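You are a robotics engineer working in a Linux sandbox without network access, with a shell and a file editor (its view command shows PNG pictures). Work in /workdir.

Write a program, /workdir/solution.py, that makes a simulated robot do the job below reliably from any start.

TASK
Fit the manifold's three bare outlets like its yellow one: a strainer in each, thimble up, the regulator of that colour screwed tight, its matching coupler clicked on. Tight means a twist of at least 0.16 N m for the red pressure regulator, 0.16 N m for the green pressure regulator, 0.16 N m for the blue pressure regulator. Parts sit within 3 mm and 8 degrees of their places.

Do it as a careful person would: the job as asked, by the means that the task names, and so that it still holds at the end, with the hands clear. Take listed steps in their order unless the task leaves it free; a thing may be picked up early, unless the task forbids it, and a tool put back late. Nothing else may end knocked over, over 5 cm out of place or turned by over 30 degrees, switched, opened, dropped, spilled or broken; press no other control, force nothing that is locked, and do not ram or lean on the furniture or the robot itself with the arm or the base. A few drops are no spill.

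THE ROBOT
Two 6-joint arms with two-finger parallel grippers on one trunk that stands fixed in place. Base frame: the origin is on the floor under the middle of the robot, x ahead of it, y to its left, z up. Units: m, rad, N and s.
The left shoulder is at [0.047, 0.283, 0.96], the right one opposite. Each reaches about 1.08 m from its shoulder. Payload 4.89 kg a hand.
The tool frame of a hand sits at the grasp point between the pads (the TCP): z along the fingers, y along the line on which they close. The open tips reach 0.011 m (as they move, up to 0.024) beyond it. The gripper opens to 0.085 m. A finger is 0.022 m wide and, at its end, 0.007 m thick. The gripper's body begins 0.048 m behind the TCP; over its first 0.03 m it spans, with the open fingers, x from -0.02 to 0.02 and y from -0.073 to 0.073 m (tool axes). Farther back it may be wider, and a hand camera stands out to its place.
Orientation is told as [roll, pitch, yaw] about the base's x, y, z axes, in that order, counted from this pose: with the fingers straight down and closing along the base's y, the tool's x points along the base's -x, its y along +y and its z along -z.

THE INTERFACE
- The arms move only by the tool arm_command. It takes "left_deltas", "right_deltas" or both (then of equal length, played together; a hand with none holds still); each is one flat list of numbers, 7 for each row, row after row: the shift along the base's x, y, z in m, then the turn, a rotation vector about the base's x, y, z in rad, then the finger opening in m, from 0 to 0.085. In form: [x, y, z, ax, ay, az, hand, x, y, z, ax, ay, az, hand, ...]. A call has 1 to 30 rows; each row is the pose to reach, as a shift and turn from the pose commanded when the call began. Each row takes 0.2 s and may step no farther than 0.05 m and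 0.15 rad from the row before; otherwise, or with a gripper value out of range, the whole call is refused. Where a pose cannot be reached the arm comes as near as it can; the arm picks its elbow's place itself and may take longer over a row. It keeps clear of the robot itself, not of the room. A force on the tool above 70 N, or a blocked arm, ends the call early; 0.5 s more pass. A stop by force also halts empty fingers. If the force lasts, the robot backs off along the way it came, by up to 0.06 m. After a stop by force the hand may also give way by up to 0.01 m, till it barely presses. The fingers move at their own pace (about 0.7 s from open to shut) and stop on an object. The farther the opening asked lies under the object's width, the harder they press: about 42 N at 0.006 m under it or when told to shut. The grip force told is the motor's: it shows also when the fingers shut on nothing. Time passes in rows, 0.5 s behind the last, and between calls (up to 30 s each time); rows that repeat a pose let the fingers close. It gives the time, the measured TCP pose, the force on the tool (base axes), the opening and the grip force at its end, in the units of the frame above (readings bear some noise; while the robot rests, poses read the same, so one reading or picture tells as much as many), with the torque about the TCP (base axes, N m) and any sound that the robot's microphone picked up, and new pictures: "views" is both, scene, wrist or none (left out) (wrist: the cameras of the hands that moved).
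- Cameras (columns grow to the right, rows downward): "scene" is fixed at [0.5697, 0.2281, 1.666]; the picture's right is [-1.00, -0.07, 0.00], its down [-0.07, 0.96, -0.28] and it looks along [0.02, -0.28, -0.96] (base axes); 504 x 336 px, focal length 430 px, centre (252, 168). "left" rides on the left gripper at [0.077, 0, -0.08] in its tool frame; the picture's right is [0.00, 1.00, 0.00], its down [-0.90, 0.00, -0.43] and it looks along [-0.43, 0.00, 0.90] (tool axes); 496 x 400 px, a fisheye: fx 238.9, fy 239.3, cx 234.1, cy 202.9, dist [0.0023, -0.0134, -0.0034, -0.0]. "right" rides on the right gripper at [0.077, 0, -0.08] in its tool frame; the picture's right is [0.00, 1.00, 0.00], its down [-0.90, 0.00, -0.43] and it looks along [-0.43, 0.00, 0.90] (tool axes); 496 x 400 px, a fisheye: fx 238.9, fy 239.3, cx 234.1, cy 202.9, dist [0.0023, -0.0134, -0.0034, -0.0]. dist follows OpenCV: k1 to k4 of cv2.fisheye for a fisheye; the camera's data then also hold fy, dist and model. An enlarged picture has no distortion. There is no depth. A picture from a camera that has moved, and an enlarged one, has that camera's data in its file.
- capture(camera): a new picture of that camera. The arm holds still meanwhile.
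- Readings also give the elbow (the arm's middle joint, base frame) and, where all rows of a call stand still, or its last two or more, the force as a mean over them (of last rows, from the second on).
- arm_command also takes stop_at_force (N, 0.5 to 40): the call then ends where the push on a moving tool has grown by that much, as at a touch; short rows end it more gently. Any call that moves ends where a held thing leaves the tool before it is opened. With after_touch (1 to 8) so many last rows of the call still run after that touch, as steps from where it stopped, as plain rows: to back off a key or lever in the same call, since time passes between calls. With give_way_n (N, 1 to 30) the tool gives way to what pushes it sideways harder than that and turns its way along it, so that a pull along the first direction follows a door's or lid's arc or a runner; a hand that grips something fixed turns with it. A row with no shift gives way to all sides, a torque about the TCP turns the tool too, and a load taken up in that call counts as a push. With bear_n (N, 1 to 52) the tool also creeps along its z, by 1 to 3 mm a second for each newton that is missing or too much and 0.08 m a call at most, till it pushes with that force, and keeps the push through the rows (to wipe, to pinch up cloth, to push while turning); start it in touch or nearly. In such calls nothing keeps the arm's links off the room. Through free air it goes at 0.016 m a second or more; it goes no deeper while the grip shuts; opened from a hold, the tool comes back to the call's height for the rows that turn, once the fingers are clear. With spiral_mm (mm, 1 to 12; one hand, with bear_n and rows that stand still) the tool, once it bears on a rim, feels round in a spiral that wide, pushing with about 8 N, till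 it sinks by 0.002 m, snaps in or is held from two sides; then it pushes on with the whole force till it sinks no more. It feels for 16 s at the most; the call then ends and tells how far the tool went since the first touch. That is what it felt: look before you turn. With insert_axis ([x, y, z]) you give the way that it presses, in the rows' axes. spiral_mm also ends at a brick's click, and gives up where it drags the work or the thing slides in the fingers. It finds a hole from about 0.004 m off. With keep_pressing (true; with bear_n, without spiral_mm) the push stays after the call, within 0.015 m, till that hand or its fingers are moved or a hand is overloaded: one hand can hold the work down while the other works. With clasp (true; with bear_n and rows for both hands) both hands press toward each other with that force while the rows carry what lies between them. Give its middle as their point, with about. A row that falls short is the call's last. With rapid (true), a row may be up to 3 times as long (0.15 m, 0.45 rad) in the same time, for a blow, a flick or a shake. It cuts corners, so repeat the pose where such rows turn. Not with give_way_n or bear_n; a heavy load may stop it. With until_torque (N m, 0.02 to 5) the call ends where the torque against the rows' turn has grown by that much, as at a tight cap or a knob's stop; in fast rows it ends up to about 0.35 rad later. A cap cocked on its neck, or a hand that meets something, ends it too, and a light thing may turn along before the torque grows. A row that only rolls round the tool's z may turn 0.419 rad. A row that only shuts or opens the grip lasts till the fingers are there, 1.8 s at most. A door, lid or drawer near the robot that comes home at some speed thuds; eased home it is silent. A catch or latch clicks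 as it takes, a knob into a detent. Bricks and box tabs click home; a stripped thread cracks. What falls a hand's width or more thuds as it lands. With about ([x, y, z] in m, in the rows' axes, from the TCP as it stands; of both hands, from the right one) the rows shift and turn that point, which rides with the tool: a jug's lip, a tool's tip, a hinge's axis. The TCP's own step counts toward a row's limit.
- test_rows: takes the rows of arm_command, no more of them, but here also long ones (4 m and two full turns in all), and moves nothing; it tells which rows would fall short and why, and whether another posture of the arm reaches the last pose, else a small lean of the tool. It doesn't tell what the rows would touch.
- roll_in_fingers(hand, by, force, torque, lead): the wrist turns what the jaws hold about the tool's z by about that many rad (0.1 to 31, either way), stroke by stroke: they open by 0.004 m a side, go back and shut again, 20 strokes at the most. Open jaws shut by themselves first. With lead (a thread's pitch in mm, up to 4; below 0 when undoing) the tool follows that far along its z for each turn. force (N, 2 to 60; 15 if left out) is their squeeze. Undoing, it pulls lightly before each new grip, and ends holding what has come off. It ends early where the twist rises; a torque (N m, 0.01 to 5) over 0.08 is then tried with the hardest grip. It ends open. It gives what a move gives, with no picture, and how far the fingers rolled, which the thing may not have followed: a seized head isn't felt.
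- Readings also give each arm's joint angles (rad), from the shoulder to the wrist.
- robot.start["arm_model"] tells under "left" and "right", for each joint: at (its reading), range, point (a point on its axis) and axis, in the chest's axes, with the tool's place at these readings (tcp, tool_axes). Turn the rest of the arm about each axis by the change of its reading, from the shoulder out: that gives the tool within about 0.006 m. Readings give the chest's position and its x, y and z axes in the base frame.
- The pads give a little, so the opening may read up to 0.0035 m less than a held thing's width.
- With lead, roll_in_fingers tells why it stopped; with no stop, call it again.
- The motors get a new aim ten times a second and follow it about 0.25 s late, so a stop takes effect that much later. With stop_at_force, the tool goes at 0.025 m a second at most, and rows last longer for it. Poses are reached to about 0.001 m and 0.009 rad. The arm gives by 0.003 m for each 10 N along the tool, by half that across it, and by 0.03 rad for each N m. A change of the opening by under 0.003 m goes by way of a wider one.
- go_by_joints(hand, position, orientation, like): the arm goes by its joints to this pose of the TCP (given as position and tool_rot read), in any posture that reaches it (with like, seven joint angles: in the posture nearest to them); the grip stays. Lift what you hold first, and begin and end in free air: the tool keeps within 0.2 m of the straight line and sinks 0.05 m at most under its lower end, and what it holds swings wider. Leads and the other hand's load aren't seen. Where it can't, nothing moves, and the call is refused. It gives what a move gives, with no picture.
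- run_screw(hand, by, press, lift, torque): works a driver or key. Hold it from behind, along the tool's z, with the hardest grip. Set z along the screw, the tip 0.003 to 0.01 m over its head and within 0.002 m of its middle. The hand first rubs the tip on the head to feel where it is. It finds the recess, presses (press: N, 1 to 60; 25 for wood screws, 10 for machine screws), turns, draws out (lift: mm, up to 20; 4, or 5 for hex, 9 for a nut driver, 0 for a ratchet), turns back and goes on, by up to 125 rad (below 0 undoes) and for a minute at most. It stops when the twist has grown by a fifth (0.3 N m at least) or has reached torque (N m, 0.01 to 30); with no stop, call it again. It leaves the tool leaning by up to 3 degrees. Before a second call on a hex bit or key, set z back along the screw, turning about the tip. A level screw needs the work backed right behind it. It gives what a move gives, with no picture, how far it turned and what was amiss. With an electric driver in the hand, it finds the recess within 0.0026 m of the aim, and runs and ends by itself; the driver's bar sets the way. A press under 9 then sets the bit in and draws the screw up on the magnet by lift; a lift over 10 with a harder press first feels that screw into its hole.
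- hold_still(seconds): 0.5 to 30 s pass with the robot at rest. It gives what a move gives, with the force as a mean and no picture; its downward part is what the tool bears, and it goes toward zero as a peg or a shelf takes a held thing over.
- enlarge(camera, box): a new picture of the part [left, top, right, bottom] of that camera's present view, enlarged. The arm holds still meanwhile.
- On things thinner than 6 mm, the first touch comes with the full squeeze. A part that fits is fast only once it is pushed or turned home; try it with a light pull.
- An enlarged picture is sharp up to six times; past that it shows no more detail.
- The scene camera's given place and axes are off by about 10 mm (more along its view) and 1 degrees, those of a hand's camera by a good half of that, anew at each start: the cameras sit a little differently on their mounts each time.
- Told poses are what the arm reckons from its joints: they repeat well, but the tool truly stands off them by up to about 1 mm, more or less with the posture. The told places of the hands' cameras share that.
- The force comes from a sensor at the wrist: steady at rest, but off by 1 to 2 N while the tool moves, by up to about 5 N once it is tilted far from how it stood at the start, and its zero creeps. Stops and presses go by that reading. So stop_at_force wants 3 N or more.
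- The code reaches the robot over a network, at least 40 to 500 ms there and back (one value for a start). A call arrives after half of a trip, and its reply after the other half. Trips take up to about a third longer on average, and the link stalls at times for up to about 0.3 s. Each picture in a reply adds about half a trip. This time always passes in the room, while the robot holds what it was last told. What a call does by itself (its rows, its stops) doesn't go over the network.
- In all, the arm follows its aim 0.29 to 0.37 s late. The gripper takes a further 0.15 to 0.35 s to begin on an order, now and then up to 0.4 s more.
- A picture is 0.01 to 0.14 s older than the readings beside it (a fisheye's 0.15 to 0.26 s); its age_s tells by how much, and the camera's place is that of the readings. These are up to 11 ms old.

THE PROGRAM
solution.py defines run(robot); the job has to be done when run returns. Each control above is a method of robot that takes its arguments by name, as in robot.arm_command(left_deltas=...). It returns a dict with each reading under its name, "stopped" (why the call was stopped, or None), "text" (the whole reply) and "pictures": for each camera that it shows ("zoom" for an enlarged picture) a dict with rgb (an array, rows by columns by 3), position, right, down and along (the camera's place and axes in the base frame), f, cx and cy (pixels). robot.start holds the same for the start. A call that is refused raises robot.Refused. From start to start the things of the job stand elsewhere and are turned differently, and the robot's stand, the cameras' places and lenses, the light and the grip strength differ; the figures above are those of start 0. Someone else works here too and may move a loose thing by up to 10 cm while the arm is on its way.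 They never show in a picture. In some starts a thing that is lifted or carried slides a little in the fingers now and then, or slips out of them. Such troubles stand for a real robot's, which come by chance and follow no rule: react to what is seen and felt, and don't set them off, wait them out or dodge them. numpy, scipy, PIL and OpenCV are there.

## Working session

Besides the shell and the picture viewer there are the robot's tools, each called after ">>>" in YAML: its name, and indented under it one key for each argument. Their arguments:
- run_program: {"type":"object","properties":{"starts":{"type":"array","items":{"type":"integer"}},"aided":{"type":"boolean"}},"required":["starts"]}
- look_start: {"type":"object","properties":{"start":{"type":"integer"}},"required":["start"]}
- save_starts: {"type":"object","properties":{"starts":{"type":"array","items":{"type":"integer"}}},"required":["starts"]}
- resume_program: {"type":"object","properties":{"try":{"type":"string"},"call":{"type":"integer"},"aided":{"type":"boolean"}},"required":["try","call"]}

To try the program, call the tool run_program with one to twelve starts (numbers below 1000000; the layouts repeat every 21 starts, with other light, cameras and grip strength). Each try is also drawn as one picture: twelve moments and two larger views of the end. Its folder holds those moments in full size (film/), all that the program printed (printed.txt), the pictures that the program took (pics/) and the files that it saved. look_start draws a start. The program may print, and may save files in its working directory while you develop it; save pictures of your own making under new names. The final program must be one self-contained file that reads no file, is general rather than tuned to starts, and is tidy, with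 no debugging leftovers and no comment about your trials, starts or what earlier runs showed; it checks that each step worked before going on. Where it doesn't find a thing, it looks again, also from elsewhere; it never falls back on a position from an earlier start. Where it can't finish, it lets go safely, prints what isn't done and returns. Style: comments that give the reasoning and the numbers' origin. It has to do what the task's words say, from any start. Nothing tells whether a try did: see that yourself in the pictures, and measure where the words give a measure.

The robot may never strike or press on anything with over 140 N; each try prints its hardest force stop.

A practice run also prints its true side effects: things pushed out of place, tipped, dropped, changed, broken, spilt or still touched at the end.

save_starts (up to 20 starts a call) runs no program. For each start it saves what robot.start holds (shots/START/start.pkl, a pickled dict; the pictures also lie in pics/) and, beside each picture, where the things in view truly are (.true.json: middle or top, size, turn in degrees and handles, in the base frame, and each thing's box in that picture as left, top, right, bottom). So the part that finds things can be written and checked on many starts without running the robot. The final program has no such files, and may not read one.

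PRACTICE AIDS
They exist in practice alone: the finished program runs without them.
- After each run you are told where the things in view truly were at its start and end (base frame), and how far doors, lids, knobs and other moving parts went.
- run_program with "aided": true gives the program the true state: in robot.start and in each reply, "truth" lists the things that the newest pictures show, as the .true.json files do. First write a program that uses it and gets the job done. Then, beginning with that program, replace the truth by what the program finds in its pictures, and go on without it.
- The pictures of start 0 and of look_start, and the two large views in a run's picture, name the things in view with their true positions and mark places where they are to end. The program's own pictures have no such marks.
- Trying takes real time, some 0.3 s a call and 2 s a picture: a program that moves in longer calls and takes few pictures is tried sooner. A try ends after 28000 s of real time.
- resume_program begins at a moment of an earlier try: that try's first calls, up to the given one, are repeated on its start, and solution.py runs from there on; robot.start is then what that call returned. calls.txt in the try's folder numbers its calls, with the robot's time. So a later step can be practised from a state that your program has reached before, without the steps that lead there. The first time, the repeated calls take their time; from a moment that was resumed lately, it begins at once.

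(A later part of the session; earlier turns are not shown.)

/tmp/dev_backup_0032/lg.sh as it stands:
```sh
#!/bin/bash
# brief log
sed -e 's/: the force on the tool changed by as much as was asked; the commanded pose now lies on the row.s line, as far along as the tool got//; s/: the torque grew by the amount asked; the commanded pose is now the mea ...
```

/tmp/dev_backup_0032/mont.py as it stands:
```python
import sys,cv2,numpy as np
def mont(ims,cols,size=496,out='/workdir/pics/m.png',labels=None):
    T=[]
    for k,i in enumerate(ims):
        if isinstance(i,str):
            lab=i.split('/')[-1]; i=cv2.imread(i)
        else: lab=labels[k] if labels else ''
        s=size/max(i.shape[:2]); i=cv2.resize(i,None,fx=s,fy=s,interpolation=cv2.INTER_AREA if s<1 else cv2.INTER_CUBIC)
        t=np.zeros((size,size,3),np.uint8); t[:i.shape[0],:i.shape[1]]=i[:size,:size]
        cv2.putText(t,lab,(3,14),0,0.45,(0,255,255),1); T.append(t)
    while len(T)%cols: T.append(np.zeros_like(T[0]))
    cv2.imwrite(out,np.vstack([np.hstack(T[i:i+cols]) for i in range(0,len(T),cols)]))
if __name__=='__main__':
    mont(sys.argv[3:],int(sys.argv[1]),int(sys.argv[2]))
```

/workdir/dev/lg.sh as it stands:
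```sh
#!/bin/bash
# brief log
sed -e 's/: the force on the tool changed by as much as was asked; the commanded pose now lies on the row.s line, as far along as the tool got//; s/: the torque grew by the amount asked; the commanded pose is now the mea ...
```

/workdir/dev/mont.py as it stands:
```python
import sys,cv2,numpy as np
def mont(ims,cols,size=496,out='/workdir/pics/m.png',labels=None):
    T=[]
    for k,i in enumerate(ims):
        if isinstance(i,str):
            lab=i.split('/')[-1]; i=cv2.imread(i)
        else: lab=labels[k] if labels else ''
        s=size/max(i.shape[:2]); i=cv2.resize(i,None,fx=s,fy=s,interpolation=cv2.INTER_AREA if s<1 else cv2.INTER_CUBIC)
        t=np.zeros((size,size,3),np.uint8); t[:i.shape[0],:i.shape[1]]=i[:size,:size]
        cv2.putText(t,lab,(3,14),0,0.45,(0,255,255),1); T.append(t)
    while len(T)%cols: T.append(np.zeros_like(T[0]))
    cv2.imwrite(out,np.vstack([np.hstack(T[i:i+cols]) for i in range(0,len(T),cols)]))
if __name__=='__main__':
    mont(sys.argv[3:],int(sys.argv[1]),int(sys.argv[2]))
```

>>> run_program:
  starts: [61,62,63,65,66,67,68,69,70,71,72,73]

```text
start 61: the program ran to its end; ended at 1096 s after 613 calls; force stops 0; side effects: dm regulator red on the floor; picture: runs/030_start61/film.png
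truly, at the start (base frame, m): thimble strainer middle [0.787, 0.27, 0.731], turned -45.0 degrees; thimble strainer middle [0.681, 0.32, 0.731], turned -137.0 degrees; thimble strainer middle [0.89, -0.185, 0.731], turned 68.0 degrees; red pressure regulator middle [0.869, -0.115, 0.752], turned 96.0 degrees; red hose coupler middle [0.842, 0.303, 0.744], turned -2.0 degrees; green pressure regulator middle [0.86, 0.061, 0.752], turned 74.0 degrees; green hose coupler middle [0.782, 0.018, 0.744], turned -26.0 degrees; blue pressure regulator middle [0.718, 0.028, 0.752], turned 14.0 degrees; blue hose coupler middle [0.667, 0.107, 0.744], turned 102.0 degrees
truly, at the end (base frame, m): thimble strainer middle [0.825, 0.075, 0.793], turned 144.0 degrees; red pressure regulator middle [0.809, 0.17, 0.016], turned -35.0 degrees; red hose coupler middle [0.842, 0.303, 0.744], turned -2.0 degrees; green pressure regulator middle [0.825, 0.004, 0.809], turned 73.0 degrees; green hose coupler middle [0.825, 0.004, 0.846], turned -26.0 degrees; blue pressure regulator middle [0.825, -0.068, 0.809], turned 29.0 degrees; blue hose coupler middle [0.825, -0.068, 0.846], turned 53.0 degrees
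[151] DROP red strainer [0.825 0.076 0.85 ]
[153] Setting the strainer on the red outlet: the part slipped out of the fingers.
[173] The strainer for the red outlet: no strainer stands on the outlet.
[178] relay red strainer [692.3 117.6 730.6] ax[ 0.04 -0.99 -0.16] s0.52
[208] relay red strainer [693.  -49.9 730.8] ax[-0.96 -0.18 -0.21] s0.62
[286] DROP blue regulator [ 0.824 -0.069  0.876]
[288] Setting the regulator on the blue outlet: the part slipped out of the fingers.
[300] The regulator for the blue outlet: no regulator stands on the outlet.
[322] DROP red regulator [ 0.86  -0.083  0.869]
[325] Setting the regulator on the red outlet: the part slipped out of the fingers.
[337] The regulator for the red outlet: no regulator stands on the outlet.
[597] relay blue regulator [752.7 -61.1 738.1] ax[-0.38 -0.93 -0.04] s0.75
[635] The regulator for the blue outlet: the part is no longer where it was.
[937] DROP blue coupler [ 0.826 -0.068  0.9  ]
[940] Setting the coupler on the blue outlet: the part slipped out of the fingers.
[952] The coupler for the blue outlet: no coupler stands on the outlet.
[1011] relay blue coupler [688.2 124.3 734. ] ax[ 0.47 -0.88  0.03] s0.71
[1095] Not done on the red outlet: regulator, tightening, coupler, clicking.
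[1095] end, real seconds 1162 cpu 88

start 62: the program ran to its end; ended at 1481 s after 791 calls; force stops 0; side effects: none; picture: runs/030_start62/film.png
truly, at the start (base frame, m): thimble strainer middle [0.478, -0.093, 0.731], turned 110.0 degrees; thimble strainer middle [0.609, 0.248, 0.731], turned -126.0 degrees; thimble strainer middle [0.614, -0.046, 0.731], turned -169.0 degrees; red pressure regulator middle [0.428, -0.103, 0.752], turned -23.0 degrees; red hose coupler middle [0.533, 0.07, 0.744], turned -41.0 degrees; green pressure regulator middle [0.521, 0.279, 0.752], turned 147.0 degrees; green hose coupler middle [0.652, 0.141, 0.744], turned -98.0 degrees; blue pressure regulator middle [0.446, 0.018, 0.752], turned 164.0 degrees; blue hose coupler middle [0.545, -0.083, 0.744], turned -135.0 degrees; sealed battery No. 1 middle [0.73, 0.2, 0.77], turned -86.0 degrees; measuring jug middle [0.78, -0.13, 0.792], turned 70.0 degrees; tape measure middle [0.85, 0.2, 0.753], turned -60.0 degrees; sealed battery No. 2 middle [0.71, 0.02, 0.77], turned -93.0 degrees; red test probe middle [0.892, 0.408, 0.726], turned -90.0 degrees; red test lead middle [0.907, 0.359, 0.727]
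truly, at the end (base frame, m): red pressure regulator middle [0.575, 0.126, 0.809], turned -68.0 degrees; red hose coupler middle [0.575, 0.126, 0.846], turned -41.0 degrees; green pressure regulator middle [0.575, 0.054, 0.809], turned 75.0 degrees; green hose coupler middle [0.679, 0.155, 0.745], turned -80.0 degrees; blue pressure regulator middle [0.575, -0.018, 0.809], turned 165.0 degrees; blue hose coupler middle [0.575, -0.018, 0.846], turned -169.0 degrees
[123] DROP red strainer [ 0.55  -0.037  0.846]
[126] Setting the strainer on the blue outlet: the part slipped out of the fingers.
[147] The strainer for the blue outlet: no strainer stands on the outlet.
[164] DROP red strainer [ 0.599 -0.013  0.842]
[166] Setting the strainer on the green outlet: the part slipped out of the fingers.
[187] The strainer for the green outlet: no strainer stands on the outlet.
[252] relay red strainer [633.3  85.8 730.6] ax[-0.15 -0.96 -0.22] s0.65
[279] relay red strainer [462.7 131.6 730.5] ax[-0.98  0.02 -0.19] s0.71
[364] DROP green regulator [0.519 0.28  0.931]
[366] Setting the regulator on the green outlet: the part slipped out of the fingers.
[380] The regulator for the green outlet: no regulator stands on the outlet.
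[630] relay green regulator [492.5 449.2 737.6] ax[ 0.15 -0.99 -0.04] s0.67
[901] DROP green coupler [0.574 0.054 0.931]
[903] Setting the coupler on the green outlet: the part slipped out of the fingers.
[915] The coupler for the green outlet: no coupler stands on the outlet.
[1480] Not done on the green outlet: coupler, clicking.
[1480] end, real seconds 1628 cpu 270

start 63: the program ran to its end; ended at 785 s after 486 calls; force stops 0; side effects: dm regulator red on the floor; picture: runs/030_start63/film.png
truly, at the start (base frame, m): thimble strainer middle [0.686, 0.245, 0.731], turned 5.0 degrees; thimble strainer middle [0.742, 0.016, 0.731], turned -27.0 degrees; thimble strainer middle [0.605, 0.153, 0.731], turned -29.0 degrees; red pressure regulator middle [0.617, -0.134, 0.752], turned -59.0 degrees; red hose coupler middle [0.691, 0.17, 0.744], turned 37.0 degrees; green pressure regulator middle [0.694, -0.044, 0.752], turned -22.0 degrees; green hose coupler middle [0.62, -0.207, 0.744], turned 42.0 degrees; blue pressure regulator middle [0.634, 0.02, 0.752], turned -19.0 degrees; blue hose coupler middle [0.706, 0.105, 0.744], turned -174.0 degrees
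truly, at the end (base frame, m): thimble strainer middle [0.775, 0.026, 0.793], turned 38.0 degrees; red hose coupler middle [0.691, 0.17, 0.744], turned 37.0 degrees; green pressure regulator middle [0.775, -0.046, 0.809], turned -51.0 degrees; green hose coupler middle [0.775, -0.046, 0.846], turned 42.0 degrees; blue pressure regulator middle [0.775, -0.118, 0.809], turned -21.0 degrees; blue hose coupler middle [0.775, -0.118, 0.846], turned -174.0 degrees
[160] DROP green regulator [ 0.748 -0.045  0.874]
[162] Setting the regulator on the green outlet: the part slipped out of the fingers.
[173] The regulator for the green outlet: no regulator stands on the outlet.
[193] DROP red regulator [0.775 0.027 0.877]
[195] Setting the regulator on the red outlet: the part slipped out of the fingers.
[205] The regulator for the red outlet: no regulator stands on the outlet.
[784] Not done on the red outlet: regulator, tightening, coupler, clicking.
[784] end, real seconds 988 cpu 73

start 65: the program ran to its end; ended at 1270 s after 623 calls; force stops 0; side effects: none; picture: runs/030_start65/film.png
truly, at the start (base frame, m): thimble strainer middle [0.812, 0.297, 0.731], turned 22.0 degrees; thimble strainer middle [0.789, -0.098, 0.731], turned -26.0 degrees; thimble strainer middle [0.735, -0.144, 0.731], turned -125.0 degrees; red pressure regulator middle [0.746, 0.095, 0.752], turned 68.0 degrees; red hose coupler middle [0.769, -0.026, 0.744], turned 102.0 degrees; green pressure regulator middle [0.872, 0.198, 0.752], turned -118.0 degrees; green hose coupler middle [0.853, -0.184, 0.744], turned 86.0 degrees; blue pressure regulator middle [0.938, 0.174, 0.752], turned -81.0 degrees; blue hose coupler middle [0.886, -0.035, 0.744],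 turned 89.0 degrees
truly, at the end (base frame, m): thimble strainer middle [0.925, -0.118, 0.793], turned -160.0 degrees; red pressure regulator middle [0.925, 0.026, 0.809], turned 98.0 degrees; red hose coupler middle [0.925, 0.025, 0.846], turned 118.0 degrees; green pressure regulator middle [0.925, -0.046, 0.809], turned -171.0 degrees; green hose coupler middle [0.925, -0.046, 0.846], turned 150.0 degrees; blue pressure regulator middle [0.925, -0.118, 0.809], turned 25.0 degrees; blue hose coupler middle [0.925, -0.118, 0.846], turned 89.0 degrees
[107] DROP red strainer [ 0.808 -0.133  0.844]
[109] Setting the strainer on the blue outlet: the part slipped out of the fingers.
[128] The strainer for the blue outlet: no strainer stands on the outlet.
[186] relay red strainer [753.6 -89.5 731.8] ax[-0.33 -0.92 -0.21] s0.57
[805] relay blue regulator [938.5 174.4 721.2] ax s0.76
[1051] DROP green coupler [ 0.884 -0.115  0.898]
[1053] Setting the coupler on the green outlet: the part slipped out of the fingers.
[1065] The coupler for the green outlet: no coupler stands on the outlet.
[1160] relay green coupler [ 866.5 -165.8  735.5] ax[ 0.57  0.82 -0.02] s0.59
[1193] relay green coupler [773.3  -9.8 736.1] ax[-0.98  0.21 -0.08] s0.57
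[1270] end, real seconds 1244 cpu 41

start 66: the program ran to its end; ended at 707 s after 417 calls; force stops 0; side effects: none; picture: runs/030_start66/film.png
truly, at the start (base frame, m): thimble strainer middle [0.698, -0.187, 0.731], turned -93.0 degrees; thimble strainer middle [0.638, 0.118, 0.731], turned 112.0 degrees; thimble strainer middle [0.656, -0.214, 0.731], turned -130.0 degrees; red pressure regulator middle [0.605, -0.145, 0.752], turned -133.0 degrees; red hose coupler middle [0.763, 0.241, 0.744], turned 130.0 degrees; green pressure regulator middle [0.586, -0.028, 0.752], turned -71.0 degrees; green hose coupler middle [0.585, -0.232, 0.744], turned -35.0 degrees; blue pressure regulator middle [0.764, -0.09, 0.752], turned -12.0 degrees; blue hose coupler middle [0.679, -0.064, 0.744], turned -50.0 degrees; measuring jug middle [0.93, -0.28, 0.792], turned 70.0 degrees; sealed battery No. 1 middle [0.88, 0.05, 0.77], turned -86.0 degrees; sealed battery No. 2 middle [0.86, -0.13, 0.77], turned -93.0 degrees
truly, at the end (base frame, m): thimble strainer middle [0.725, -0.096, 0.793], turned -98.0 degrees; thimble strainer middle [0.724, -0.024, 0.793], turned 81.0 degrees; thimble strainer middle [0.725, -0.168, 0.793], turned -131.0 degrees; red pressure regulator middle [0.725, -0.024, 0.809], turned -170.0 degrees; red hose coupler middle [0.725, -0.024, 0.846], turned 131.0 degrees; green pressure regulator middle [0.725, -0.096, 0.809], turned -71.0 degrees; green hose coupler middle [0.725, -0.096, 0.846], turned -43.0 degrees; blue pressure regulator middle [0.725, -0.168, 0.809], turned -35.0 degrees; blue hose coupler middle [0.725, -0.168, 0.846], turned -49.0 degrees
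[550] DROP green coupler [ 0.697 -0.123  0.899]
[553] Setting the coupler on the green outlet: the part slipped out of the fingers.
[564] The coupler for the green outlet: no coupler stands on the outlet.
[706] end, real seconds 927 cpu 37

start 67: the program ran to its end; ended at 1001 s after 574 calls; force stops 0; side effects: none; picture: runs/030_start67/film.png
truly, at the start (base frame, m): thimble strainer middle [0.61, -0.23, 0.731], turned -133.0 degrees; thimble strainer middle [0.633, 0.01, 0.731], turned -9.0 degrees; thimble strainer middle [0.663, -0.073, 0.731], turned 75.0 degrees; red pressure regulator middle [0.688, -0.309, 0.752], turned 24.0 degrees; red hose coupler middle [0.71, 0.237, 0.744], turned 51.0 degrees; green pressure regulator middle [0.671, 0.307, 0.752], turned 29.0 degrees; green hose coupler middle [0.762, -0.068, 0.744], turned -13.0 degrees; blue pressure regulator middle [0.592, 0.15, 0.752], turned 68.0 degrees; blue hose coupler middle [0.592, -0.077, 0.744], turned -5.0 degrees; sealed battery No. 1 middle [0.88, 0.05, 0.77], turned -86.0 degrees
truly, at the end (base frame, m): red pressure regulator middle [0.725, -0.024, 0.809], turned -14.0 degrees; red hose coupler middle [0.725, -0.024, 0.846], turned 50.0 degrees; green pressure regulator middle [0.725, -0.096, 0.809], turned 28.0 degrees; green hose coupler middle [0.833, 0.012, 0.734], turned 3.0 degrees; blue pressure regulator middle [0.725, -0.168, 0.809], turned 38.0 degrees; blue hose coupler middle [0.725, -0.168, 0.846], turned -11.0 degrees
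[95] The strainer for the green outlet: the fingers did not close on the part.
[568] DROP blue coupler [ 0.726 -0.169  0.9  ]
[571] Setting the coupler on the blue outlet: the part slipped out of the fingers.
[582] The coupler for the blue outlet: no coupler stands on the outlet.
[645] DROP green coupler [ 0.747 -0.083  0.927]
[647] Setting the coupler on the green outlet: the part slipped out of the fingers.
[659] The coupler for the green outlet: no coupler stands on the outlet.
[716] relay green coupler [833.3 -12.2 735.1] ax[-0.03  1.   -0.02] s0.80
[716] The coupler for the green outlet: there is no room to get at it.
[722] relay green coupler [833.4 -11.9 735.1] ax[-0.03  1.   -0.02] s0.78
[722] The coupler for the green outlet: there is no room to get at it.
[781] relay green coupler [833.8 -12.  735.2] ax[-0.05  1.   -0.03] s0.76
[781] The coupler for the green outlet: there is no room to get at it.
[842] relay green coupler [833.8 -12.  735.2] ax[-0.05  1.   -0.02] s0.77
[842] The coupler for the green outlet: there is no room to get at it.
[1001] Not done on the green outlet: coupler, clicking.
[1001] end, real seconds 1207 cpu 98

start 68: the program ran to its end; ended at 721 s after 422 calls; force stops 0; side effects: none; picture: runs/030_start68/film.png
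truly, at the start (base frame, m): thimble strainer middle [0.823, -0.196, 0.731], turned -179.0 degrees; thimble strainer middle [0.897, 0.208, 0.731], turned 61.0 degrees; thimble strainer middle [0.774, -0.157, 0.731], turned 45.0 degrees; red pressure regulator middle [0.86, -0.092, 0.752], turned -133.0 degrees; red hose coupler middle [0.727, 0.366, 0.744], turned -25.0 degrees; green pressure regulator middle [0.724, 0.197, 0.752], turned 105.0 degrees; green hose coupler middle [0.656, -0.139, 0.744], turned -112.0 degrees; blue pressure regulator middle [0.772, 0.07, 0.752], turned -4.0 degrees; blue hose coupler middle [0.728, -0.092, 0.744], turned -127.0 degrees
truly, at the end (base frame, m): thimble strainer middle [0.825, 0.004, 0.793], turned 45.0 degrees; red pressure regulator middle [0.825, 0.076, 0.809], turned 121.0 degrees; red hose coupler middle [0.825, 0.076, 0.846], turned -25.0 degrees; green pressure regulator middle [0.825, 0.004, 0.809], turned 69.0 degrees; green hose coupler middle [0.825, 0.004, 0.846], turned -111.0 degrees; blue pressure regulator middle [0.825, -0.068, 0.809], turned -6.0 degrees; blue hose coupler middle [0.825, -0.068, 0.846], turned -133.0 degrees
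[173] DROP green regulator [0.774 0.102 0.869]
[175] Setting the regulator on the green outlet: the part slipped out of the fingers.
[187] The regulator for the green outlet: no regulator stands on the outlet.
[662] DROP blue coupler [ 0.76  -0.083  0.893]
[664] Setting the coupler on the blue outlet: the part slipped out of the fingers.
[676] The coupler for the blue outlet: no coupler stands on the outlet.
[721] end, real seconds 861 cpu 30

start 69: the program ran to its end; ended at 1429 s after 794 calls; force stops 0; side effects: none; picture: runs/030_start69/film.png
truly, at the start (base frame, m): thimble strainer middle [0.728, -0.31, 0.731], turned -152.0 degrees; thimble strainer middle [0.711, -0.146, 0.731], turned 73.0 degrees; thimble strainer middle [0.753, -0.175, 0.731], turned 84.0 degrees; red pressure regulator middle [0.659, -0.174, 0.752], turned 171.0 degrees; red hose coupler middle [0.747, 0.107, 0.744], turned -143.0 degrees; green pressure regulator middle [0.763, -0.113, 0.752], turned 131.0 degrees; green hose coupler middle [0.723, -0.36, 0.744], turned 98.0 degrees; blue pressure regulator middle [0.686, -0.24, 0.752], turned 135.0 degrees; blue hose coupler middle [0.638, -0.372, 0.744], turned -109.0 degrees
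truly, at the end (base frame, m): red pressure regulator middle [0.825, -0.074, 0.809], turned 80.0 degrees; red hose coupler middle [0.825, -0.074, 0.846], turned 79.0 degrees; green pressure regulator middle [0.825, -0.146, 0.809], turned 123.0 degrees; green hose coupler middle [0.825, -0.146, 0.846], turned 98.0 degrees; blue pressure regulator middle [0.825, -0.218, 0.809], turned 173.0 degrees; blue hose coupler middle [0.825, -0.218, 0.846], turned -27.0 degrees
 -0.229  0.873]
[480] Setting the regulator on the blue outlet: the part slipped out of the fingers.
[492] The regulator for the blue outlet: no regulator stands on the outlet.
[510] DROP red regulator [ 0.686 -0.157  0.869]
[512] Setting the regulator on the red outlet: the part slipped out of the fingers.
[524] The regulator for the red outlet: no regulator stands on the outlet.
[528] relay red regulator [ 656.5 -201.4  739.2] ax[-0.3  -0.95 -0.04] s0.74
[668] relay blue regulator [ 657.9 -408.9  739.1] ax[ 0.34  0.94 -0.03] s0.60
[697] relay blue regulator [ 680.7 -108.2  740.2] ax[-1.   -0.02 -0.07] s0.71
[742] Setting the regulator on the blue outlet: the part has slid off the wall that the pads held.
[749] Putting a part down: the right hand did not get there (it met something).
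[757] Putting a part down: the right hand did not get there (it met something).
[765] Putting a part down: the right hand did not get there (it met something).
[774] The regulator for the blue outlet: no regulator stands on the outlet.
[782] Putting a part down: the right hand did not get there (it met something).
[790] Putting a part down: the right hand did not get there (it met something).
[797] Putting a part down: the right hand did not get there (it met something).
[800] relay blue regulator [ 653.9 -225.6  738.8] ax[ 1.    0.04 -0.03] s0.66
[840] relay blue regulator [ 676.2 -111.5  739.9] ax[-1.   -0.01 -0.07] s0.67
[899] The regulator for the blue outlet: no strainer stands on the outlet.
[901] relay red strainer [ 894.4 -232.   721.5] ax s0.79
[901] The strainer for the blue outlet: there is no room to get at it.
[916] relay red strainer [ 894.4 -231.9  721.5] ax s0.75
[916] The strainer for the blue outlet: there is no room to get at it.
[1126] DROP blue coupler [ 0.745 -0.283  0.898]
[1128] Setting the coupler on the blue outlet: the part slipped out of the fingers.
[1140] The coupler for the blue outlet: no coupler stands on the outlet.
[1197] DROP red coupler [ 0.794 -0.002  0.921]
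[1199] Setting the coupler on the red outlet: the part slipped out of the fingers.
[1210] The coupler for the red outlet: no coupler stands on the outlet.
[1215] relay red coupler [779.4 114.3 739.7] ax[ 0.94  0.25 -0.23] s0.75
[1253] relay red coupler [715.1  70.4 737.5] ax[-0.95 -0.26 -0.19] s0.67
[1323] relay blue coupler [ 857.  -321.4  735. ] ax[1.   0.08 0.04] s0.63
[1356] relay blue coupler [ 674.7 -115.2  736.2] ax[-0.96  0.26 -0.07] s0.62
[1428] end, real seconds 1420 cpu 89

start 70: the program ran to its end; ended at 978 s after 469 calls; force stops 0; side effects: none; picture: runs/030_start70/film.png
truly, at the start (base frame, m): thimble strainer middle [0.662, -0.159, 0.731], turned -32.0 degrees; thimble strainer middle [0.732, -0.275, 0.731], turned 99.0 degrees; thimble strainer middle [0.761, -0.043, 0.731], turned 38.0 degrees; red pressure regulator middle [0.79, -0.153, 0.752], turned -15.0 degrees; red hose coupler middle [0.731, 0.006, 0.744], turned 26.0 degrees; green pressure regulator middle [0.659, 0.241, 0.752], turned 140.0 degrees; green hose coupler middle [0.757, 0.122, 0.744], turned 130.0 degrees; blue pressure regulator middle [0.866, -0.013, 0.752], turned -27.0 degrees; blue hose coupler middle [0.712, -0.098, 0.744], turned -80.0 degrees
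truly, at the end (base frame, m): thimble strainer middle [0.825, -0.046, 0.793], turned 100.0 degrees; red pressure regulator middle [0.825, 0.026, 0.809], turned -114.0 degrees; red hose coupler middle [0.825, 0.026, 0.846], turned 26.0 degrees; green pressure regulator middle [0.825, -0.046, 0.809], turned -100.0 degrees; green hose coupler middle [0.825, -0.046, 0.846], turned 115.0 degrees; blue pressure regulator middle [0.825, -0.118, 0.809], turned -26.0 degrees; blue hose coupler middle [0.825, -0.118, 0.846], turned -79.0 degrees
[160] DROP red strainer [ 0.76  -0.093  0.846]
[162] Setting the strainer on the green outlet: the part slipped out of the fingers.
[185] The strainer for the green outlet: no strainer stands on the outlet.
[220] relay red strainer [ 639.7 -106.1  731.1] ax[ 0.4  -0.9  -0.17] s0.68
[310] DROP green regulator [0.678 0.208 0.868]
[313] Setting the regulator on the green outlet: the part slipped out of the fingers.
[327] The regulator for the green outlet: no regulator stands on the outlet.
[349] DROP red regulator [ 0.794 -0.131  0.869]
[352] Setting the regulator on the red outlet: the part slipped out of the fingers.
[366] The regulator for the red outlet: no regulator stands on the outlet.
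[489] relay red regulator [ 803.3 -153.8  738.8] ax[-1.    0.04 -0.06] s0.64
[672] relay green regulator [658.8 250.7 738. ] ax[-0.07  1.   -0.03] s0.60
[977] end, real seconds 1091 cpu 39

start 71: the program ran to its end; ended at 895 s after 481 calls; force stops 0; side effects: none; picture: runs/030_start71/film.png
truly, at the start (base frame, m): thimble strainer middle [0.696, 0.043, 0.731], turned -88.0 degrees; thimble strainer middle [0.64, 0.209, 0.731], turned 5.0 degrees; thimble strainer middle [0.657, 0.025, 0.731], turned -77.0 degrees; red pressure regulator middle [0.772, -0.168, 0.752], turned 143.0 degrees; red hose coupler middle [0.747, 0.043, 0.744], turned 37.0 degrees; green pressure regulator middle [0.715, 0.238, 0.752], turned 56.0 degrees; green hose coupler middle [0.768, -0.092, 0.744], turned 165.0 degrees; blue pressure regulator middle [0.656, 0.094, 0.752], turned 105.0 degrees; blue hose coupler middle [0.889, -0.155, 0.744], turned 57.0 degrees
truly, at the end (base frame, m): thimble strainer middle [0.825, 0.076, 0.793], turned -57.0 degrees; red pressure regulator middle [0.825, 0.076, 0.809], turned -31.0 degrees; red hose coupler middle [0.825, 0.076, 0.846], turned 30.0 degrees; green pressure regulator middle [0.825, 0.004, 0.809], turned 26.0 degrees; green hose coupler middle [0.825, 0.004, 0.846], turned 165.0 degrees; blue pressure regulator middle [0.825, -0.068, 0.809], turned 104.0 degrees; blue hose coupler middle [0.825, -0.068, 0.846], turned 57.0 degrees
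[94] DROP red strainer [0.76  0.023 0.843]
[97] Setting the strainer on the green outlet: the part slipped out of the fingers.
[116] The strainer for the green outlet: no strainer stands on the outlet.
[133] DROP red strainer [0.699 0.164 0.851]
[135] Setting the strainer on the red outlet: the part slipped out of the fingers.
[156] The strainer for the red outlet: no strainer stands on the outlet.
[195] relay red strainer [696.1  31.2 730.5] ax[ 0.04 -0.98 -0.19] s0.54
[255] relay red strainer [722.7  92.9 730.4] ax[-0.94  0.28 -0.17] s0.68
[560] DROP red regulator [0.823 0.075 0.877]
[562] Setting the regulator on the red outlet: the part slipped out of the fingers.
[573] The regulator for the red outlet: no regulator stands on the outlet.
[618] relay red regulator [857.7 379.5 737.6] ax[ 0.2  -0.98 -0.04] s0.68
[894] end, real seconds 1014 cpu 55

start 72: the program ran to its end; ended at 904 s after 512 calls; force stops 0; side effects: dm regulator red on the floor; picture: runs/030_start72/film.png
truly, at the start (base frame, m): thimble strainer middle [0.768, 0.079, 0.731], turned 75.0 degrees; thimble strainer middle [0.749, -0.223, 0.731], turned -33.0 degrees; thimble strainer middle [0.704, -0.023, 0.731], turned -172.0 degrees; red pressure regulator middle [0.714, -0.11, 0.752], turned 163.0 degrees; red hose coupler middle [0.852, 0.262, 0.744], turned 18.0 degrees; green pressure regulator middle [0.711, 0.235, 0.752], turned 31.0 degrees; green hose coupler middle [0.84, -0.173, 0.744], turned -91.0 degrees; blue pressure regulator middle [0.876, 0.033, 0.752], turned 146.0 degrees; blue hose coupler middle [0.751, 0.175, 0.744], turned 54.0 degrees
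truly, at the end (base frame, m): thimble strainer middle [0.826, 0.076, 0.793], turned 97.0 degrees; red hose coupler middle [0.852, 0.262, 0.744], turned 18.0 degrees; green pressure regulator middle [0.825, 0.004, 0.809], turned 39.0 degrees; green hose coupler middle [0.825, 0.004, 0.846], turned -106.0 degrees; blue pressure regulator middle [0.825, -0.068, 0.809], turned 161.0 degrees; blue hose coupler middle [0.825, -0.068, 0.846], turned 60.0 degrees
[325] DROP red regulator [0.825 0.076 0.876]
[327] Setting the regulator on the red outlet: the part slipped out of the fingers.
[340] The regulator for the red outlet: no regulator stands on the outlet.
[773] DROP green coupler [ 0.83  -0.066  0.896]
[775] Setting the coupler on the green outlet: the part slipped out of the fingers.
[787] The coupler for the green outlet: no coupler stands on the outlet.
[793] The coupler for the blue outlet: the part is no longer where it was.
[903] Not done on the red outlet: regulator, tightening, coupler, clicking.
[903] end, real seconds 1032 cpu 75

start 73: the program ran to its end; ended at 1022 s after 486 calls; force stops 0; side effects: dm strainer red on the floor; picture: runs/030_start73/film.png
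truly, at the start (base frame, m): thimble strainer middle [0.783, 0.125, 0.731], turned 35.0 degrees; thimble strainer middle [0.855, -0.303, 0.731], turned -49.0 degrees; thimble strainer middle [0.819, -0.224, 0.731], turned -107.0 degrees; red pressure regulator middle [0.693, -0.21, 0.752], turned -20.0 degrees; red hose coupler middle [0.723, -0.094, 0.744], turned -43.0 degrees; green pressure regulator middle [0.81, 0.208, 0.752], turned -126.0 degrees; green hose coupler middle [0.619, -0.236, 0.744], turned 51.0 degrees; blue pressure regulator middle [0.824, -0.098, 0.752], turned 47.0 degrees; blue hose coupler middle [0.629, 0.01, 0.744], turned -34.0 degrees
truly, at the end (base frame, m): thimble strainer middle [0.775, -0.146, 0.793], turned -49.0 degrees; thimble strainer middle [0.775, -0.074, 0.793], turned -137.0 degrees; red pressure regulator middle [0.775, -0.074, 0.809], turned -103.0 degrees; red hose coupler middle [0.775, -0.074, 0.846], turned -50.0 degrees; green pressure regulator middle [0.775, -0.146, 0.809], turned -126.0 degrees; green hose coupler middle [0.775, -0.146, 0.846], turned 42.0 degrees; blue pressure regulator middle [0.824, -0.098, 0.752], turned 47.0 degrees; blue hose coupler middle [0.624, 0.014, 0.744], turned -43.0 degrees
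[123] Setting the strainer on the red outlet: the part slipped out of the fingers.
[147] The strainer for the red outlet: no strainer stands on the outlet.
[228] relay red strainer [827.1   4.1 731.9] ax[-0.75  0.64 -0.18] s0.56
[260] relay red strainer [900.2 237.  732.6] ax[ 0.47 -0.81 -0.36] s0.52
[260] The strainer for the blue outlet: there is no room to get at it.
[269] relay red strainer [687.3  88.  732. ] ax[-0.98 -0.01 -0.2 ] s0.59
[287] The strainer for the blue outlet: the right hand did not get there (out of reach).
[288] Putting a part down: the right hand did not get there (out of reach).
[290] Putting a part down: the right hand did not get there (out of reach).
[292] Putting a part down: the right hand did not get there (out of reach).
[458] The regulator for the red outlet: the part is no longer where it was.
[649] DROP red regulator [ 0.774 -0.073  0.905]
[652] Setting the regulator on the red outlet: the part slipped out of the fingers.
[667] The regulator for the red outlet: no regulator stands on the outlet.
[673] relay red regulator [676.4 -15.3 738.9] ax[-1.   -0.03 -0.03] s0.58
[710] relay red regulator [630.1 -89.7 739.6] ax[-1.    0.   -0.05] s0.64
[903] DROP green coupler [ 0.681 -0.2    0.896]
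[906] Setting the coupler on the green outlet: the part slipped out of the fingers.
[920] The coupler for the green outlet: no coupler stands on the outlet.
[1021] Not done on the blue outlet: strainer, regulator, tightening, coupler, clicking.
[1021] end, real seconds 1148 cpu 71
```

```bash
cd /workdir; dev/lg.sh 030_start69 | grep -v " cal pic\|exam pic\|^left_\|^right_\|^chest\|TROUBLE\|look left\|look right" | awk -F'[][ ]+' '{t=$2+0; if (t>=660 && t<=935) print}' | cut -c1-330
```

```text
[ 665.1 #383]    close pic 383 red regulator [825.1 -74.  778.3] ax s0.75 c0.91 d[-0.4  0.   0. ]
[ 665.1 #384]    close pic 384 red regulator [824.  -73.4 783.3] ax s0.52 c0.90 d[-1.5  0.7  0. ]
[ 665.1 #384] == search [(<<run_path>.Shape object at 0x7f696e444f50>, 'blue')]
[ 668.4 #390] PRINT relay blue regulator [ 657.9 -408.9  739.1] ax[ 0.34  0.94 -0.03] s0.60
[ 668.4 #390] == relay ['blue regulator [ 657.9 -408.9  739.1] ax[ 0.34  0.94 -0.03] s0.60']
[ 668.4 #390] == pick ['blue regulator [ 657.9 -408.9  739.1] ax[ 0.34  0.94 -0.03] s0.60', 'right cost 6.3 h32 tilt 0.00 aside 0 yaws -0.35 -0.35']
[ 673.8 #393]    close pic 393 blue regulator [ 656.5 -409.6  739.1] ax[ 0.34  0.94 -0.03] s0.71 c0.97 d[-1.4 -0.7 -0. ]
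[ 680.4 #395]     {'saf': 6} -> None [0.6672, -0.3792, 0.7587] F [-0.8, -0.49, 0.61] T [0.06, -0.15, -0.02] w 0.0752
[ 682.4 #396]    held [  0.4675 -32.25    23.7637] [-0.  1.  0.] w 0.0419 32.7
[ 682.4 #396] == put_down ['right']
[ 682.4 #396]    free spot tilt 0.00 (array([ 0.6756, -0.1106,  0.7215]), 1.57)
[ 691.6 #399]     {'saf': 4} -> stopped in row 7 [0.6435, -0.11, 0.7631] F [-0.1, -1.1, 2.0] T [0.19, -0.07, -0.02] w 0.0416
[ 691.6 #399]    let go at blue regulator [ 675.9 -110.3  739.5] ax[-1. -0. -0.] s0.60 F [-0.1 -1.1  2. ]
[ 697.9 #405] PRINT relay blue regulator [ 680.7 -108.2  740.2] ax[-1.   -0.02 -0.07] s0.71
[ 697.9 #405] == relay ['blue regulator [ 680.7 -108.2  740.2] ax[-1.   -0.02 -0.07] s0.71']
[ 697.9 #405] == pick ['blue regulator [ 680.7 -108.2  740.2] ax[-1.   -0.02 -0.07] s0.71', 'right cost 0.0 h26 tilt 0.35 aside 0 yaws 0.02 0.02']
[ 702.3 #408]    close pic 408 blue regulator [ 679.9 -108.   740.1] ax[-1.   -0.02 -0.07] s0.69 c0.96 d[-0.9  0.1 -0. ]
[ 708.9 #410]     {'saf': 6} -> None [0.6453, -0.1087, 0.7565] F [-1.08, 0.79, 2.2] T [-0.11, 0.01, -0.05] w 0.0424
[ 710.9 #411]    held [-26.8569   0.      27.0985] [ 0.9631  0.     -0.2692] w 0.032 34.0
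[ 710.9 #411] == put_down ['right']
[ 710.9 #411]    free spot tilt -1.10 (array([ 0.6757, -0.1306,  0.7215]), -1.04)
[ 718.8 #413]     {'saf': 4} -> stopped in row 7 [0.682, -0.1412, 0.7602] F [-1.1, -3.2, -0.4] T [0.29, -0.08, -0.34] w 0.032
[ 718.8 #413]    let go at blue regulator [ 675.9 -130.9  724. ] ax[-0.1   0.17  0.98] s0.71 F [-1.1 -3.2 -0.4]
[ 724.9 #419] === FIT blue regulator [ 673.2 -131.8  721.5] ax s0.79 -> blue right cost 0.3 h18 tilt 0.00 aside 0 yaws 0.00 -0.52
[ 724.9 #419] == review ['strainer', 'blue']
[ 728.5 #421]    close pic 421 red strainer [ 825.5 -218.8  783.4] ax s0.80 c0.91 d[-0.4 -0.7  0. ]
[ 728.5 #421] == pick ['blue regulator [ 673.2 -131.8  721.5] ax s0.79', 'right cost 0.3 h18 tilt 0.00 aside 0 yaws 0.00 -0.52']
[ 731.5 #424]    close pic 424 blue regulator [ 673.  -131.5  721.5] ax s0.82 c0.93 d[-0.2  0.3 -0. ]
[ 737.2 #426]     {'saf': 6} -> None [0.672, -0.1314, 0.7627] F [-0.19, -0.35, 1.22] T [0.04, -0.03, 0.0] w 0.0419
[ 739.2 #427]    held [-1.043   0.     41.1835] [ 0.002 -0.    -1.   ] w 0.0312 33.3
[ 739.2 #427] == insert ['right', 'blue', -0.52]
[ 742.2 #428] == check_load ['right']
[ 742.2 #428] PRINT Setting the regulator on the blue outlet: the part has slid off the wall that the pads held.
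[ 742.2 #428] == recover
[ 742.2 #428] == put_down ['right']
[ 742.2 #428]    free spot tilt -0.00 (array([ 0.6955, -0.0905,  0.7215]), 0.00)
[ 749.8 #430] GO FAILED from Pose(position=array([ 0.825 , -0.2179,  0.8768]), yaw=-0.51, tilt=0.00) goals (Pose(position=array([ 0.825 , -0.2179,  0.8833]), yaw=-0.51, tilt=0.00), Pose(position=array([ 0.6946, -0.0905,  0.8833]), yaw=0.00, tilt=-0.00), Pose(position=array([ 0.6946, -0.0905,  0.7827]), yaw=0.00, tilt=-0.00)) now
[ 749.8 #430] PRINT Putting a part down: the right hand did not get there (it met something).
[ 749.8 #430] == put_down ['right']
[ 749.8 #430]    free spot tilt -0.00 (array([ 0.6955, -0.0905,  0.7215]), 0.00)
[ 757.4 #432] GO FAILED from Pose(position=array([ 0.8253, -0.2175,  0.8772]), yaw=-0.51, tilt=0.00) goals (Pose(position=array([ 0.8253, -0.2175,  0.8868]), yaw=-0.51, tilt=0.00), Pose(position=array([ 0.6946, -0.0905,  0.8868]), yaw=0.00, tilt=-0.00), Pose(position=array([ 0.6946, -0.0905,  0.7827]), yaw=0.00, tilt=-0.00)) now
[ 757.4 #432] PRINT Putting a part down: the right hand did not get there (it met something).
[ 757.4 #432] == put_down ['right']
[ 757.4 #432]    free spot tilt -0.00 (array([ 0.6955, -0.0905,  0.7215]), 0.00)
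[ 765.0 #434] GO FAILED from Pose(position=array([ 0.8254, -0.2174,  0.8772]), yaw=-0.51, tilt=0.00) goals (Pose(position=array([ 0.8254, -0.2174,  0.8868]), yaw=-0.51, tilt=0.00), Pose(position=array([ 0.6946, -0.0905,  0.8868]), yaw=0.00, tilt=-0.00), Pose(position=array([ 0.6946, -0.0905,  0.7827]), yaw=0.00, tilt=-0.00)) now
[ 765.0 #434] PRINT Putting a part down: the right hand did not get there (it met something).
[ 765.0 #434] == review ['regulator', 'blue']
[ 766.5 #436]    close pic 436 blue regulator [ 832.  -221.5  783.7] ax[-0.16  0.07  0.98] s0.34 c0.76 d[ 6.1 -3.4  0.4]
[ 770.4 #438]    close pic 438 blue regulator [ 824.5 -223.2  783.3] ax[-0.02  0.01  1.  ] s0.15 c0.39 d[-1.4 -5.1  0. ]
[ 774.9 #440]    close pic 440 blue regulator [ 823.3 -214.8  783.3] ax[-0.02  0.03  1.  ] s0.14 c0.42 d[-2.6  3.2  0. ]
[ 774.9 #440] PRINT The regulator for the blue outlet: no regulator stands on the outlet.
[ 774.9 #440] == recover
[ 774.9 #440] == put_down ['right']
[ 774.9 #440]    free spot tilt -0.00 (array([ 0.6955, -0.0905,  0.7215]), 0.00)
[ 782.8 #442] GO FAILED from Pose(position=array([ 0.8265, -0.2187,  0.9361]), yaw=-0.90, tilt=-0.00) goals (Pose(position=array([ 0.6946, -0.0905,  0.8833]), yaw=0.00, tilt=-0.00), Pose(position=array([ 0.6946, -0.0905,  0.7827]), yaw=0.00, tilt=-0.00)) now Pose(position=array([ 0.8259, -0.2188,  0.9366]), yaw=-0.90, tilt=-0.00
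[ 782.8 #442] PRINT Putting a part down: the right hand did not get there (it met something).
[ 782.8 #442] == put_down ['right']
[ 782.8 #442]    free spot tilt -0.00 (array([ 0.6955, -0.0905,  0.7215]), 0.00)
[ 790.3 #444] GO FAILED from Pose(position=array([ 0.8259, -0.2188,  0.9366]), yaw=-0.90, tilt=-0.00) goals (Pose(position=array([ 0.6946, -0.0905,  0.8833]), yaw=0.00, tilt=-0.00), Pose(position=array([ 0.6946, -0.0905,  0.7827]), yaw=0.00, tilt=-0.00)) now Pose(position=array([ 0.8263, -0.2188,  0.9365]), yaw=-0.90, tilt=0.00)
[ 790.3 #444] PRINT Putting a part down: the right hand did not get there (it met something).
[ 790.3 #444] == put_down ['right']
[ 790.3 #444]    free spot tilt -0.00 (array([ 0.6955, -0.0905,  0.7215]), 0.00)
[ 797.8 #446] GO FAILED from Pose(position=array([ 0.8263, -0.2188,  0.9365]), yaw=-0.90, tilt=0.00) goals (Pose(position=array([ 0.6946, -0.0905,  0.8833]), yaw=0.00, tilt=-0.00), Pose(position=array([ 0.6946, -0.0905,  0.7827]), yaw=0.00, tilt=-0.00)) now Pose(position=array([ 0.8258, -0.2184,  0.9365]), yaw=-0.90, tilt=np.flo
[ 797.8 #446] PRINT Putting a part down: the right hand did not get there (it met something).
[ 797.8 #446] == search [(<<run_path>.Shape object at 0x7f696e444f50>, 'blue')]
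[ 800.5 #452] PRINT relay blue regulator [ 653.9 -225.6  738.8] ax[ 1.    0.04 -0.03] s0.66
[ 800.5 #452] == relay ['blue regulator [ 653.9 -225.6  738.8] ax[ 1.    0.04 -0.03] s0.66']
[ 800.5 #452] == pick ['blue regulator [ 653.9 -225.6  738.8] ax[ 1.    0.04 -0.03] s0.66', 'left cost 5.0 h32 tilt 0.10 aside 0 yaws 0.04 0.04']
[ 812.5 #456]    close pic 456 blue regulator [ 652.7 -225.3  738.8] ax[ 1.    0.04 -0.03] s0.66 c0.96 d[-1.2  0.4 -0. ]
[ 819.1 #458]     {'saf': 6} -> None [0.6823, -0.2244, 0.7579] F [-0.47, -1.91, -0.13] T [0.25, -0.14, 0.05] w 0.0451
[ 821.1 #459]    held [31.5747 -0.     16.4433] [-0.9922  0.      0.1248] w 0.0317 33.8
[ 821.1 #459] == put_down ['left']
[ 821.1 #459]    free spot tilt 0.10 (array([ 0.6756, -0.1106,  0.7215]), -3.13)
[ 831.6 #462]     {'saf': 4} -> stopped in row 7 [0.6456, -0.1113, 0.7579] F [0.1, -2.3, 1.3] T [0.28, -0.02, -0.03] w 0.0317
[ 831.6 #462]    let go at blue regulator [ 675.6 -111.   738.6] ax[-1.   -0.   -0.03] s0.66 F [ 0.1 -2.3  1.3]
[ 840.9 #469] PRINT relay blue regulator [ 676.2 -111.5  739.9] ax[-1.   -0.01 -0.07] s0.67
[ 840.9 #469] == relay ['blue regulator [ 676.2 -111.5  739.9] ax[-1.   -0.01 -0.07] s0.67']
[ 840.9 #469] == pick ['blue regulator [ 676.2 -111.5  739.9] ax[-1.   -0.01 -0.07] s0.67', 'left cost 0.0 h26 tilt 0.35 aside 0 yaws 0.01 0.01']
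[ 845.5 #472]    close pic 472 blue regulator [ 675.7 -111.6  739.9] ax[-1.   -0.01 -0.07] s0.68 c0.97 d[-0.6 -0.2 -0. ]
[ 852.1 #474]     {'saf': 6} -> None [0.6417, -0.1116, 0.7569] F [-1.73, -1.23, -0.72] T [0.13, -0.31, 0.08] w 0.0419
[ 853.9 #475]    held [-25.952   -0.      27.8376] [ 0.9602  0.     -0.2792] w 0.0317 34.3
[ 853.9 #475] == put_down ['left']
[ 853.9 #475]    free spot tilt -1.10 (array([ 0.6755, -0.0706,  0.7215]), 1.05)
[ 861.8 #477]     {'saf': 4} -> stopped in row 7 [0.6815, -0.0598, 0.7591] F [2.1, -0.7, 1.1] T [0.1, 0.04, -0.23] w 0.0317
[ 861.8 #477]    let go at blue regulator [675.2 -70.9 723.6] ax[-0.09 -0.16  0.98] s0.67 F [ 2.1 -0.7  1.1]
[ 867.8 #483] === FIT blue regulator [676.6 -71.3 721.5] ax s0.78 -> blue right cost 0.8 h18 tilt 0.00 aside 0 yaws 0.00 -0.52
[ 873.5 #484] == review ['strainer', 'blue']
[ 877.2 #486]    close pic 486 red strainer [ 825.9 -218.1  783.4] ax s0.00 c0.00 d[0. 0. 0.]
[ 880.3 #488]    close pic 488 red strainer [ 825.9 -218.1  783.4] ax s0.00 c0.00 d[0. 0. 0.]
[ 884.8 #490]    close pic 490 red strainer [ 825.9 -218.1  783.4] ax s0.00 c0.00 d[0. 0. 0.]
[ 884.8 #490] == clear_outlet ['blue']
[ 897.4 #493]     {'saf': 6} -> None [0.82, -0.2105, 0.8163] F [-0.55, -1.12, -0.85] T [0.08, -0.17, 0.11] w 0.0504
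[ 899.6 #494] PRINT The regulator for the blue outlet: no strainer stands on the outlet.
[ 899.6 #494] == recover
[ 901.6 #495] PRINT relay red strainer [ 894.4 -232.   721.5] ax s0.79
[ 901.6 #495] == relay ['red strainer [ 894.4 -232.   721.5] ax s0.79']
[ 901.6 #495] PRINT The strainer for the blue outlet: there is no room to get at it.
[ 901.6 #495] == recover
[ 904.6 #496] == search [(<<run_path>.Shape object at 0x7f696e4346e0>, 'red')]
[ 916.8 #506] PRINT relay red strainer [ 894.4 -231.9  721.5] ax s0.75
[ 916.8 #506] == relay ['red strainer [ 894.4 -231.9  721.5] ax s0.75']
[ 916.8 #506] PRINT The strainer for the blue outlet: there is no room to get at it.
[ 916.8 #506] == recover
[ 916.8 #506] == put_down ['right']
[ 916.8 #506]    free spot tilt -0.00 (array([0.7352, 0.0096, 0.7215]), 0.00)
[ 925.5 #508]     {'saf': 4} -> None [0.7341, 0.0096, 0.7566] F [-0.33, -0.26, 0.83] T [0.06, -0.06, 0.0] w 0.0851
[ 925.5 #508]    let go at blue regulator [735.1   9.5 715.4] ax s0.79 F [-0.33 -0.26  0.83]
[ 930.6 #513] == search [(<<run_path>.Shape object at 0x7f696e4346e0>, 'red')]
```

```bash
cd /workdir; dev/lg.sh 030_start69 | awk '/GO FAILED/{n=1} n&&/right_width|right_mean|^heard|right_finger/{print} /PRINT/{if(n)print; n=0}' | head -30; cd runs/030_start69; ls v0436* v0438* v0452* ; python3 /workdir/dev/mont.py 3 400 v0436* v0438* v0440*
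```

```text
right_mean force: [-0.17, -0.44, 0.73]
right_width: 0.0
right_finger_force: 27.4
[  98.4 #67] PRINT Setting the strainer on the red outlet: the part slipped out of the fingers.
right_mean force: [0.23, -0.38, 0.5]
right_width: 0.0
right_finger_force: 27.6
[ 251.3 #151] PRINT Setting the strainer on the blue outlet: the part slipped out of the fingers.
right_mean force: [-0.55, -0.36, -0.31]
right_width: 0.0
right_finger_force: 27.8
[ 480.7 #280] PRINT Setting the regulator on the blue outlet: the part slipped out of the fingers.
right_mean force: [0.2, -0.58, 0.17]
right_width: 0.0
right_finger_force: 27.6
[ 512.4 #298] PRINT Setting the regulator on the red outlet: the part slipped out of the fingers.
right_mean force: [-0.41, -0.47, 0.46]
right_width: 0.0152
right_finger_force: 33.2
[ 749.8 #430] PRINT Putting a part down: the right hand did not get there (it met something).
right_mean force: [-0.06, -0.29, 0.35]
right_width: 0.0152
right_finger_force: 33.9
[ 757.4 #432] PRINT Putting a part down: the right hand did not get there (it met something).
right_mean force: [-0.48, -0.5, 0.19]
right_width: 0.0152
right_finger_force: 33.5
[ 765.0 #434] PRINT Putting a part down: the right hand did not get there (it met something).
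right_mean force: [-0.42, -0.85, -0.11]
right_width: 0.0152
v0436_131.jpg
v0438_132.jpg
v0452_136.jpg
```

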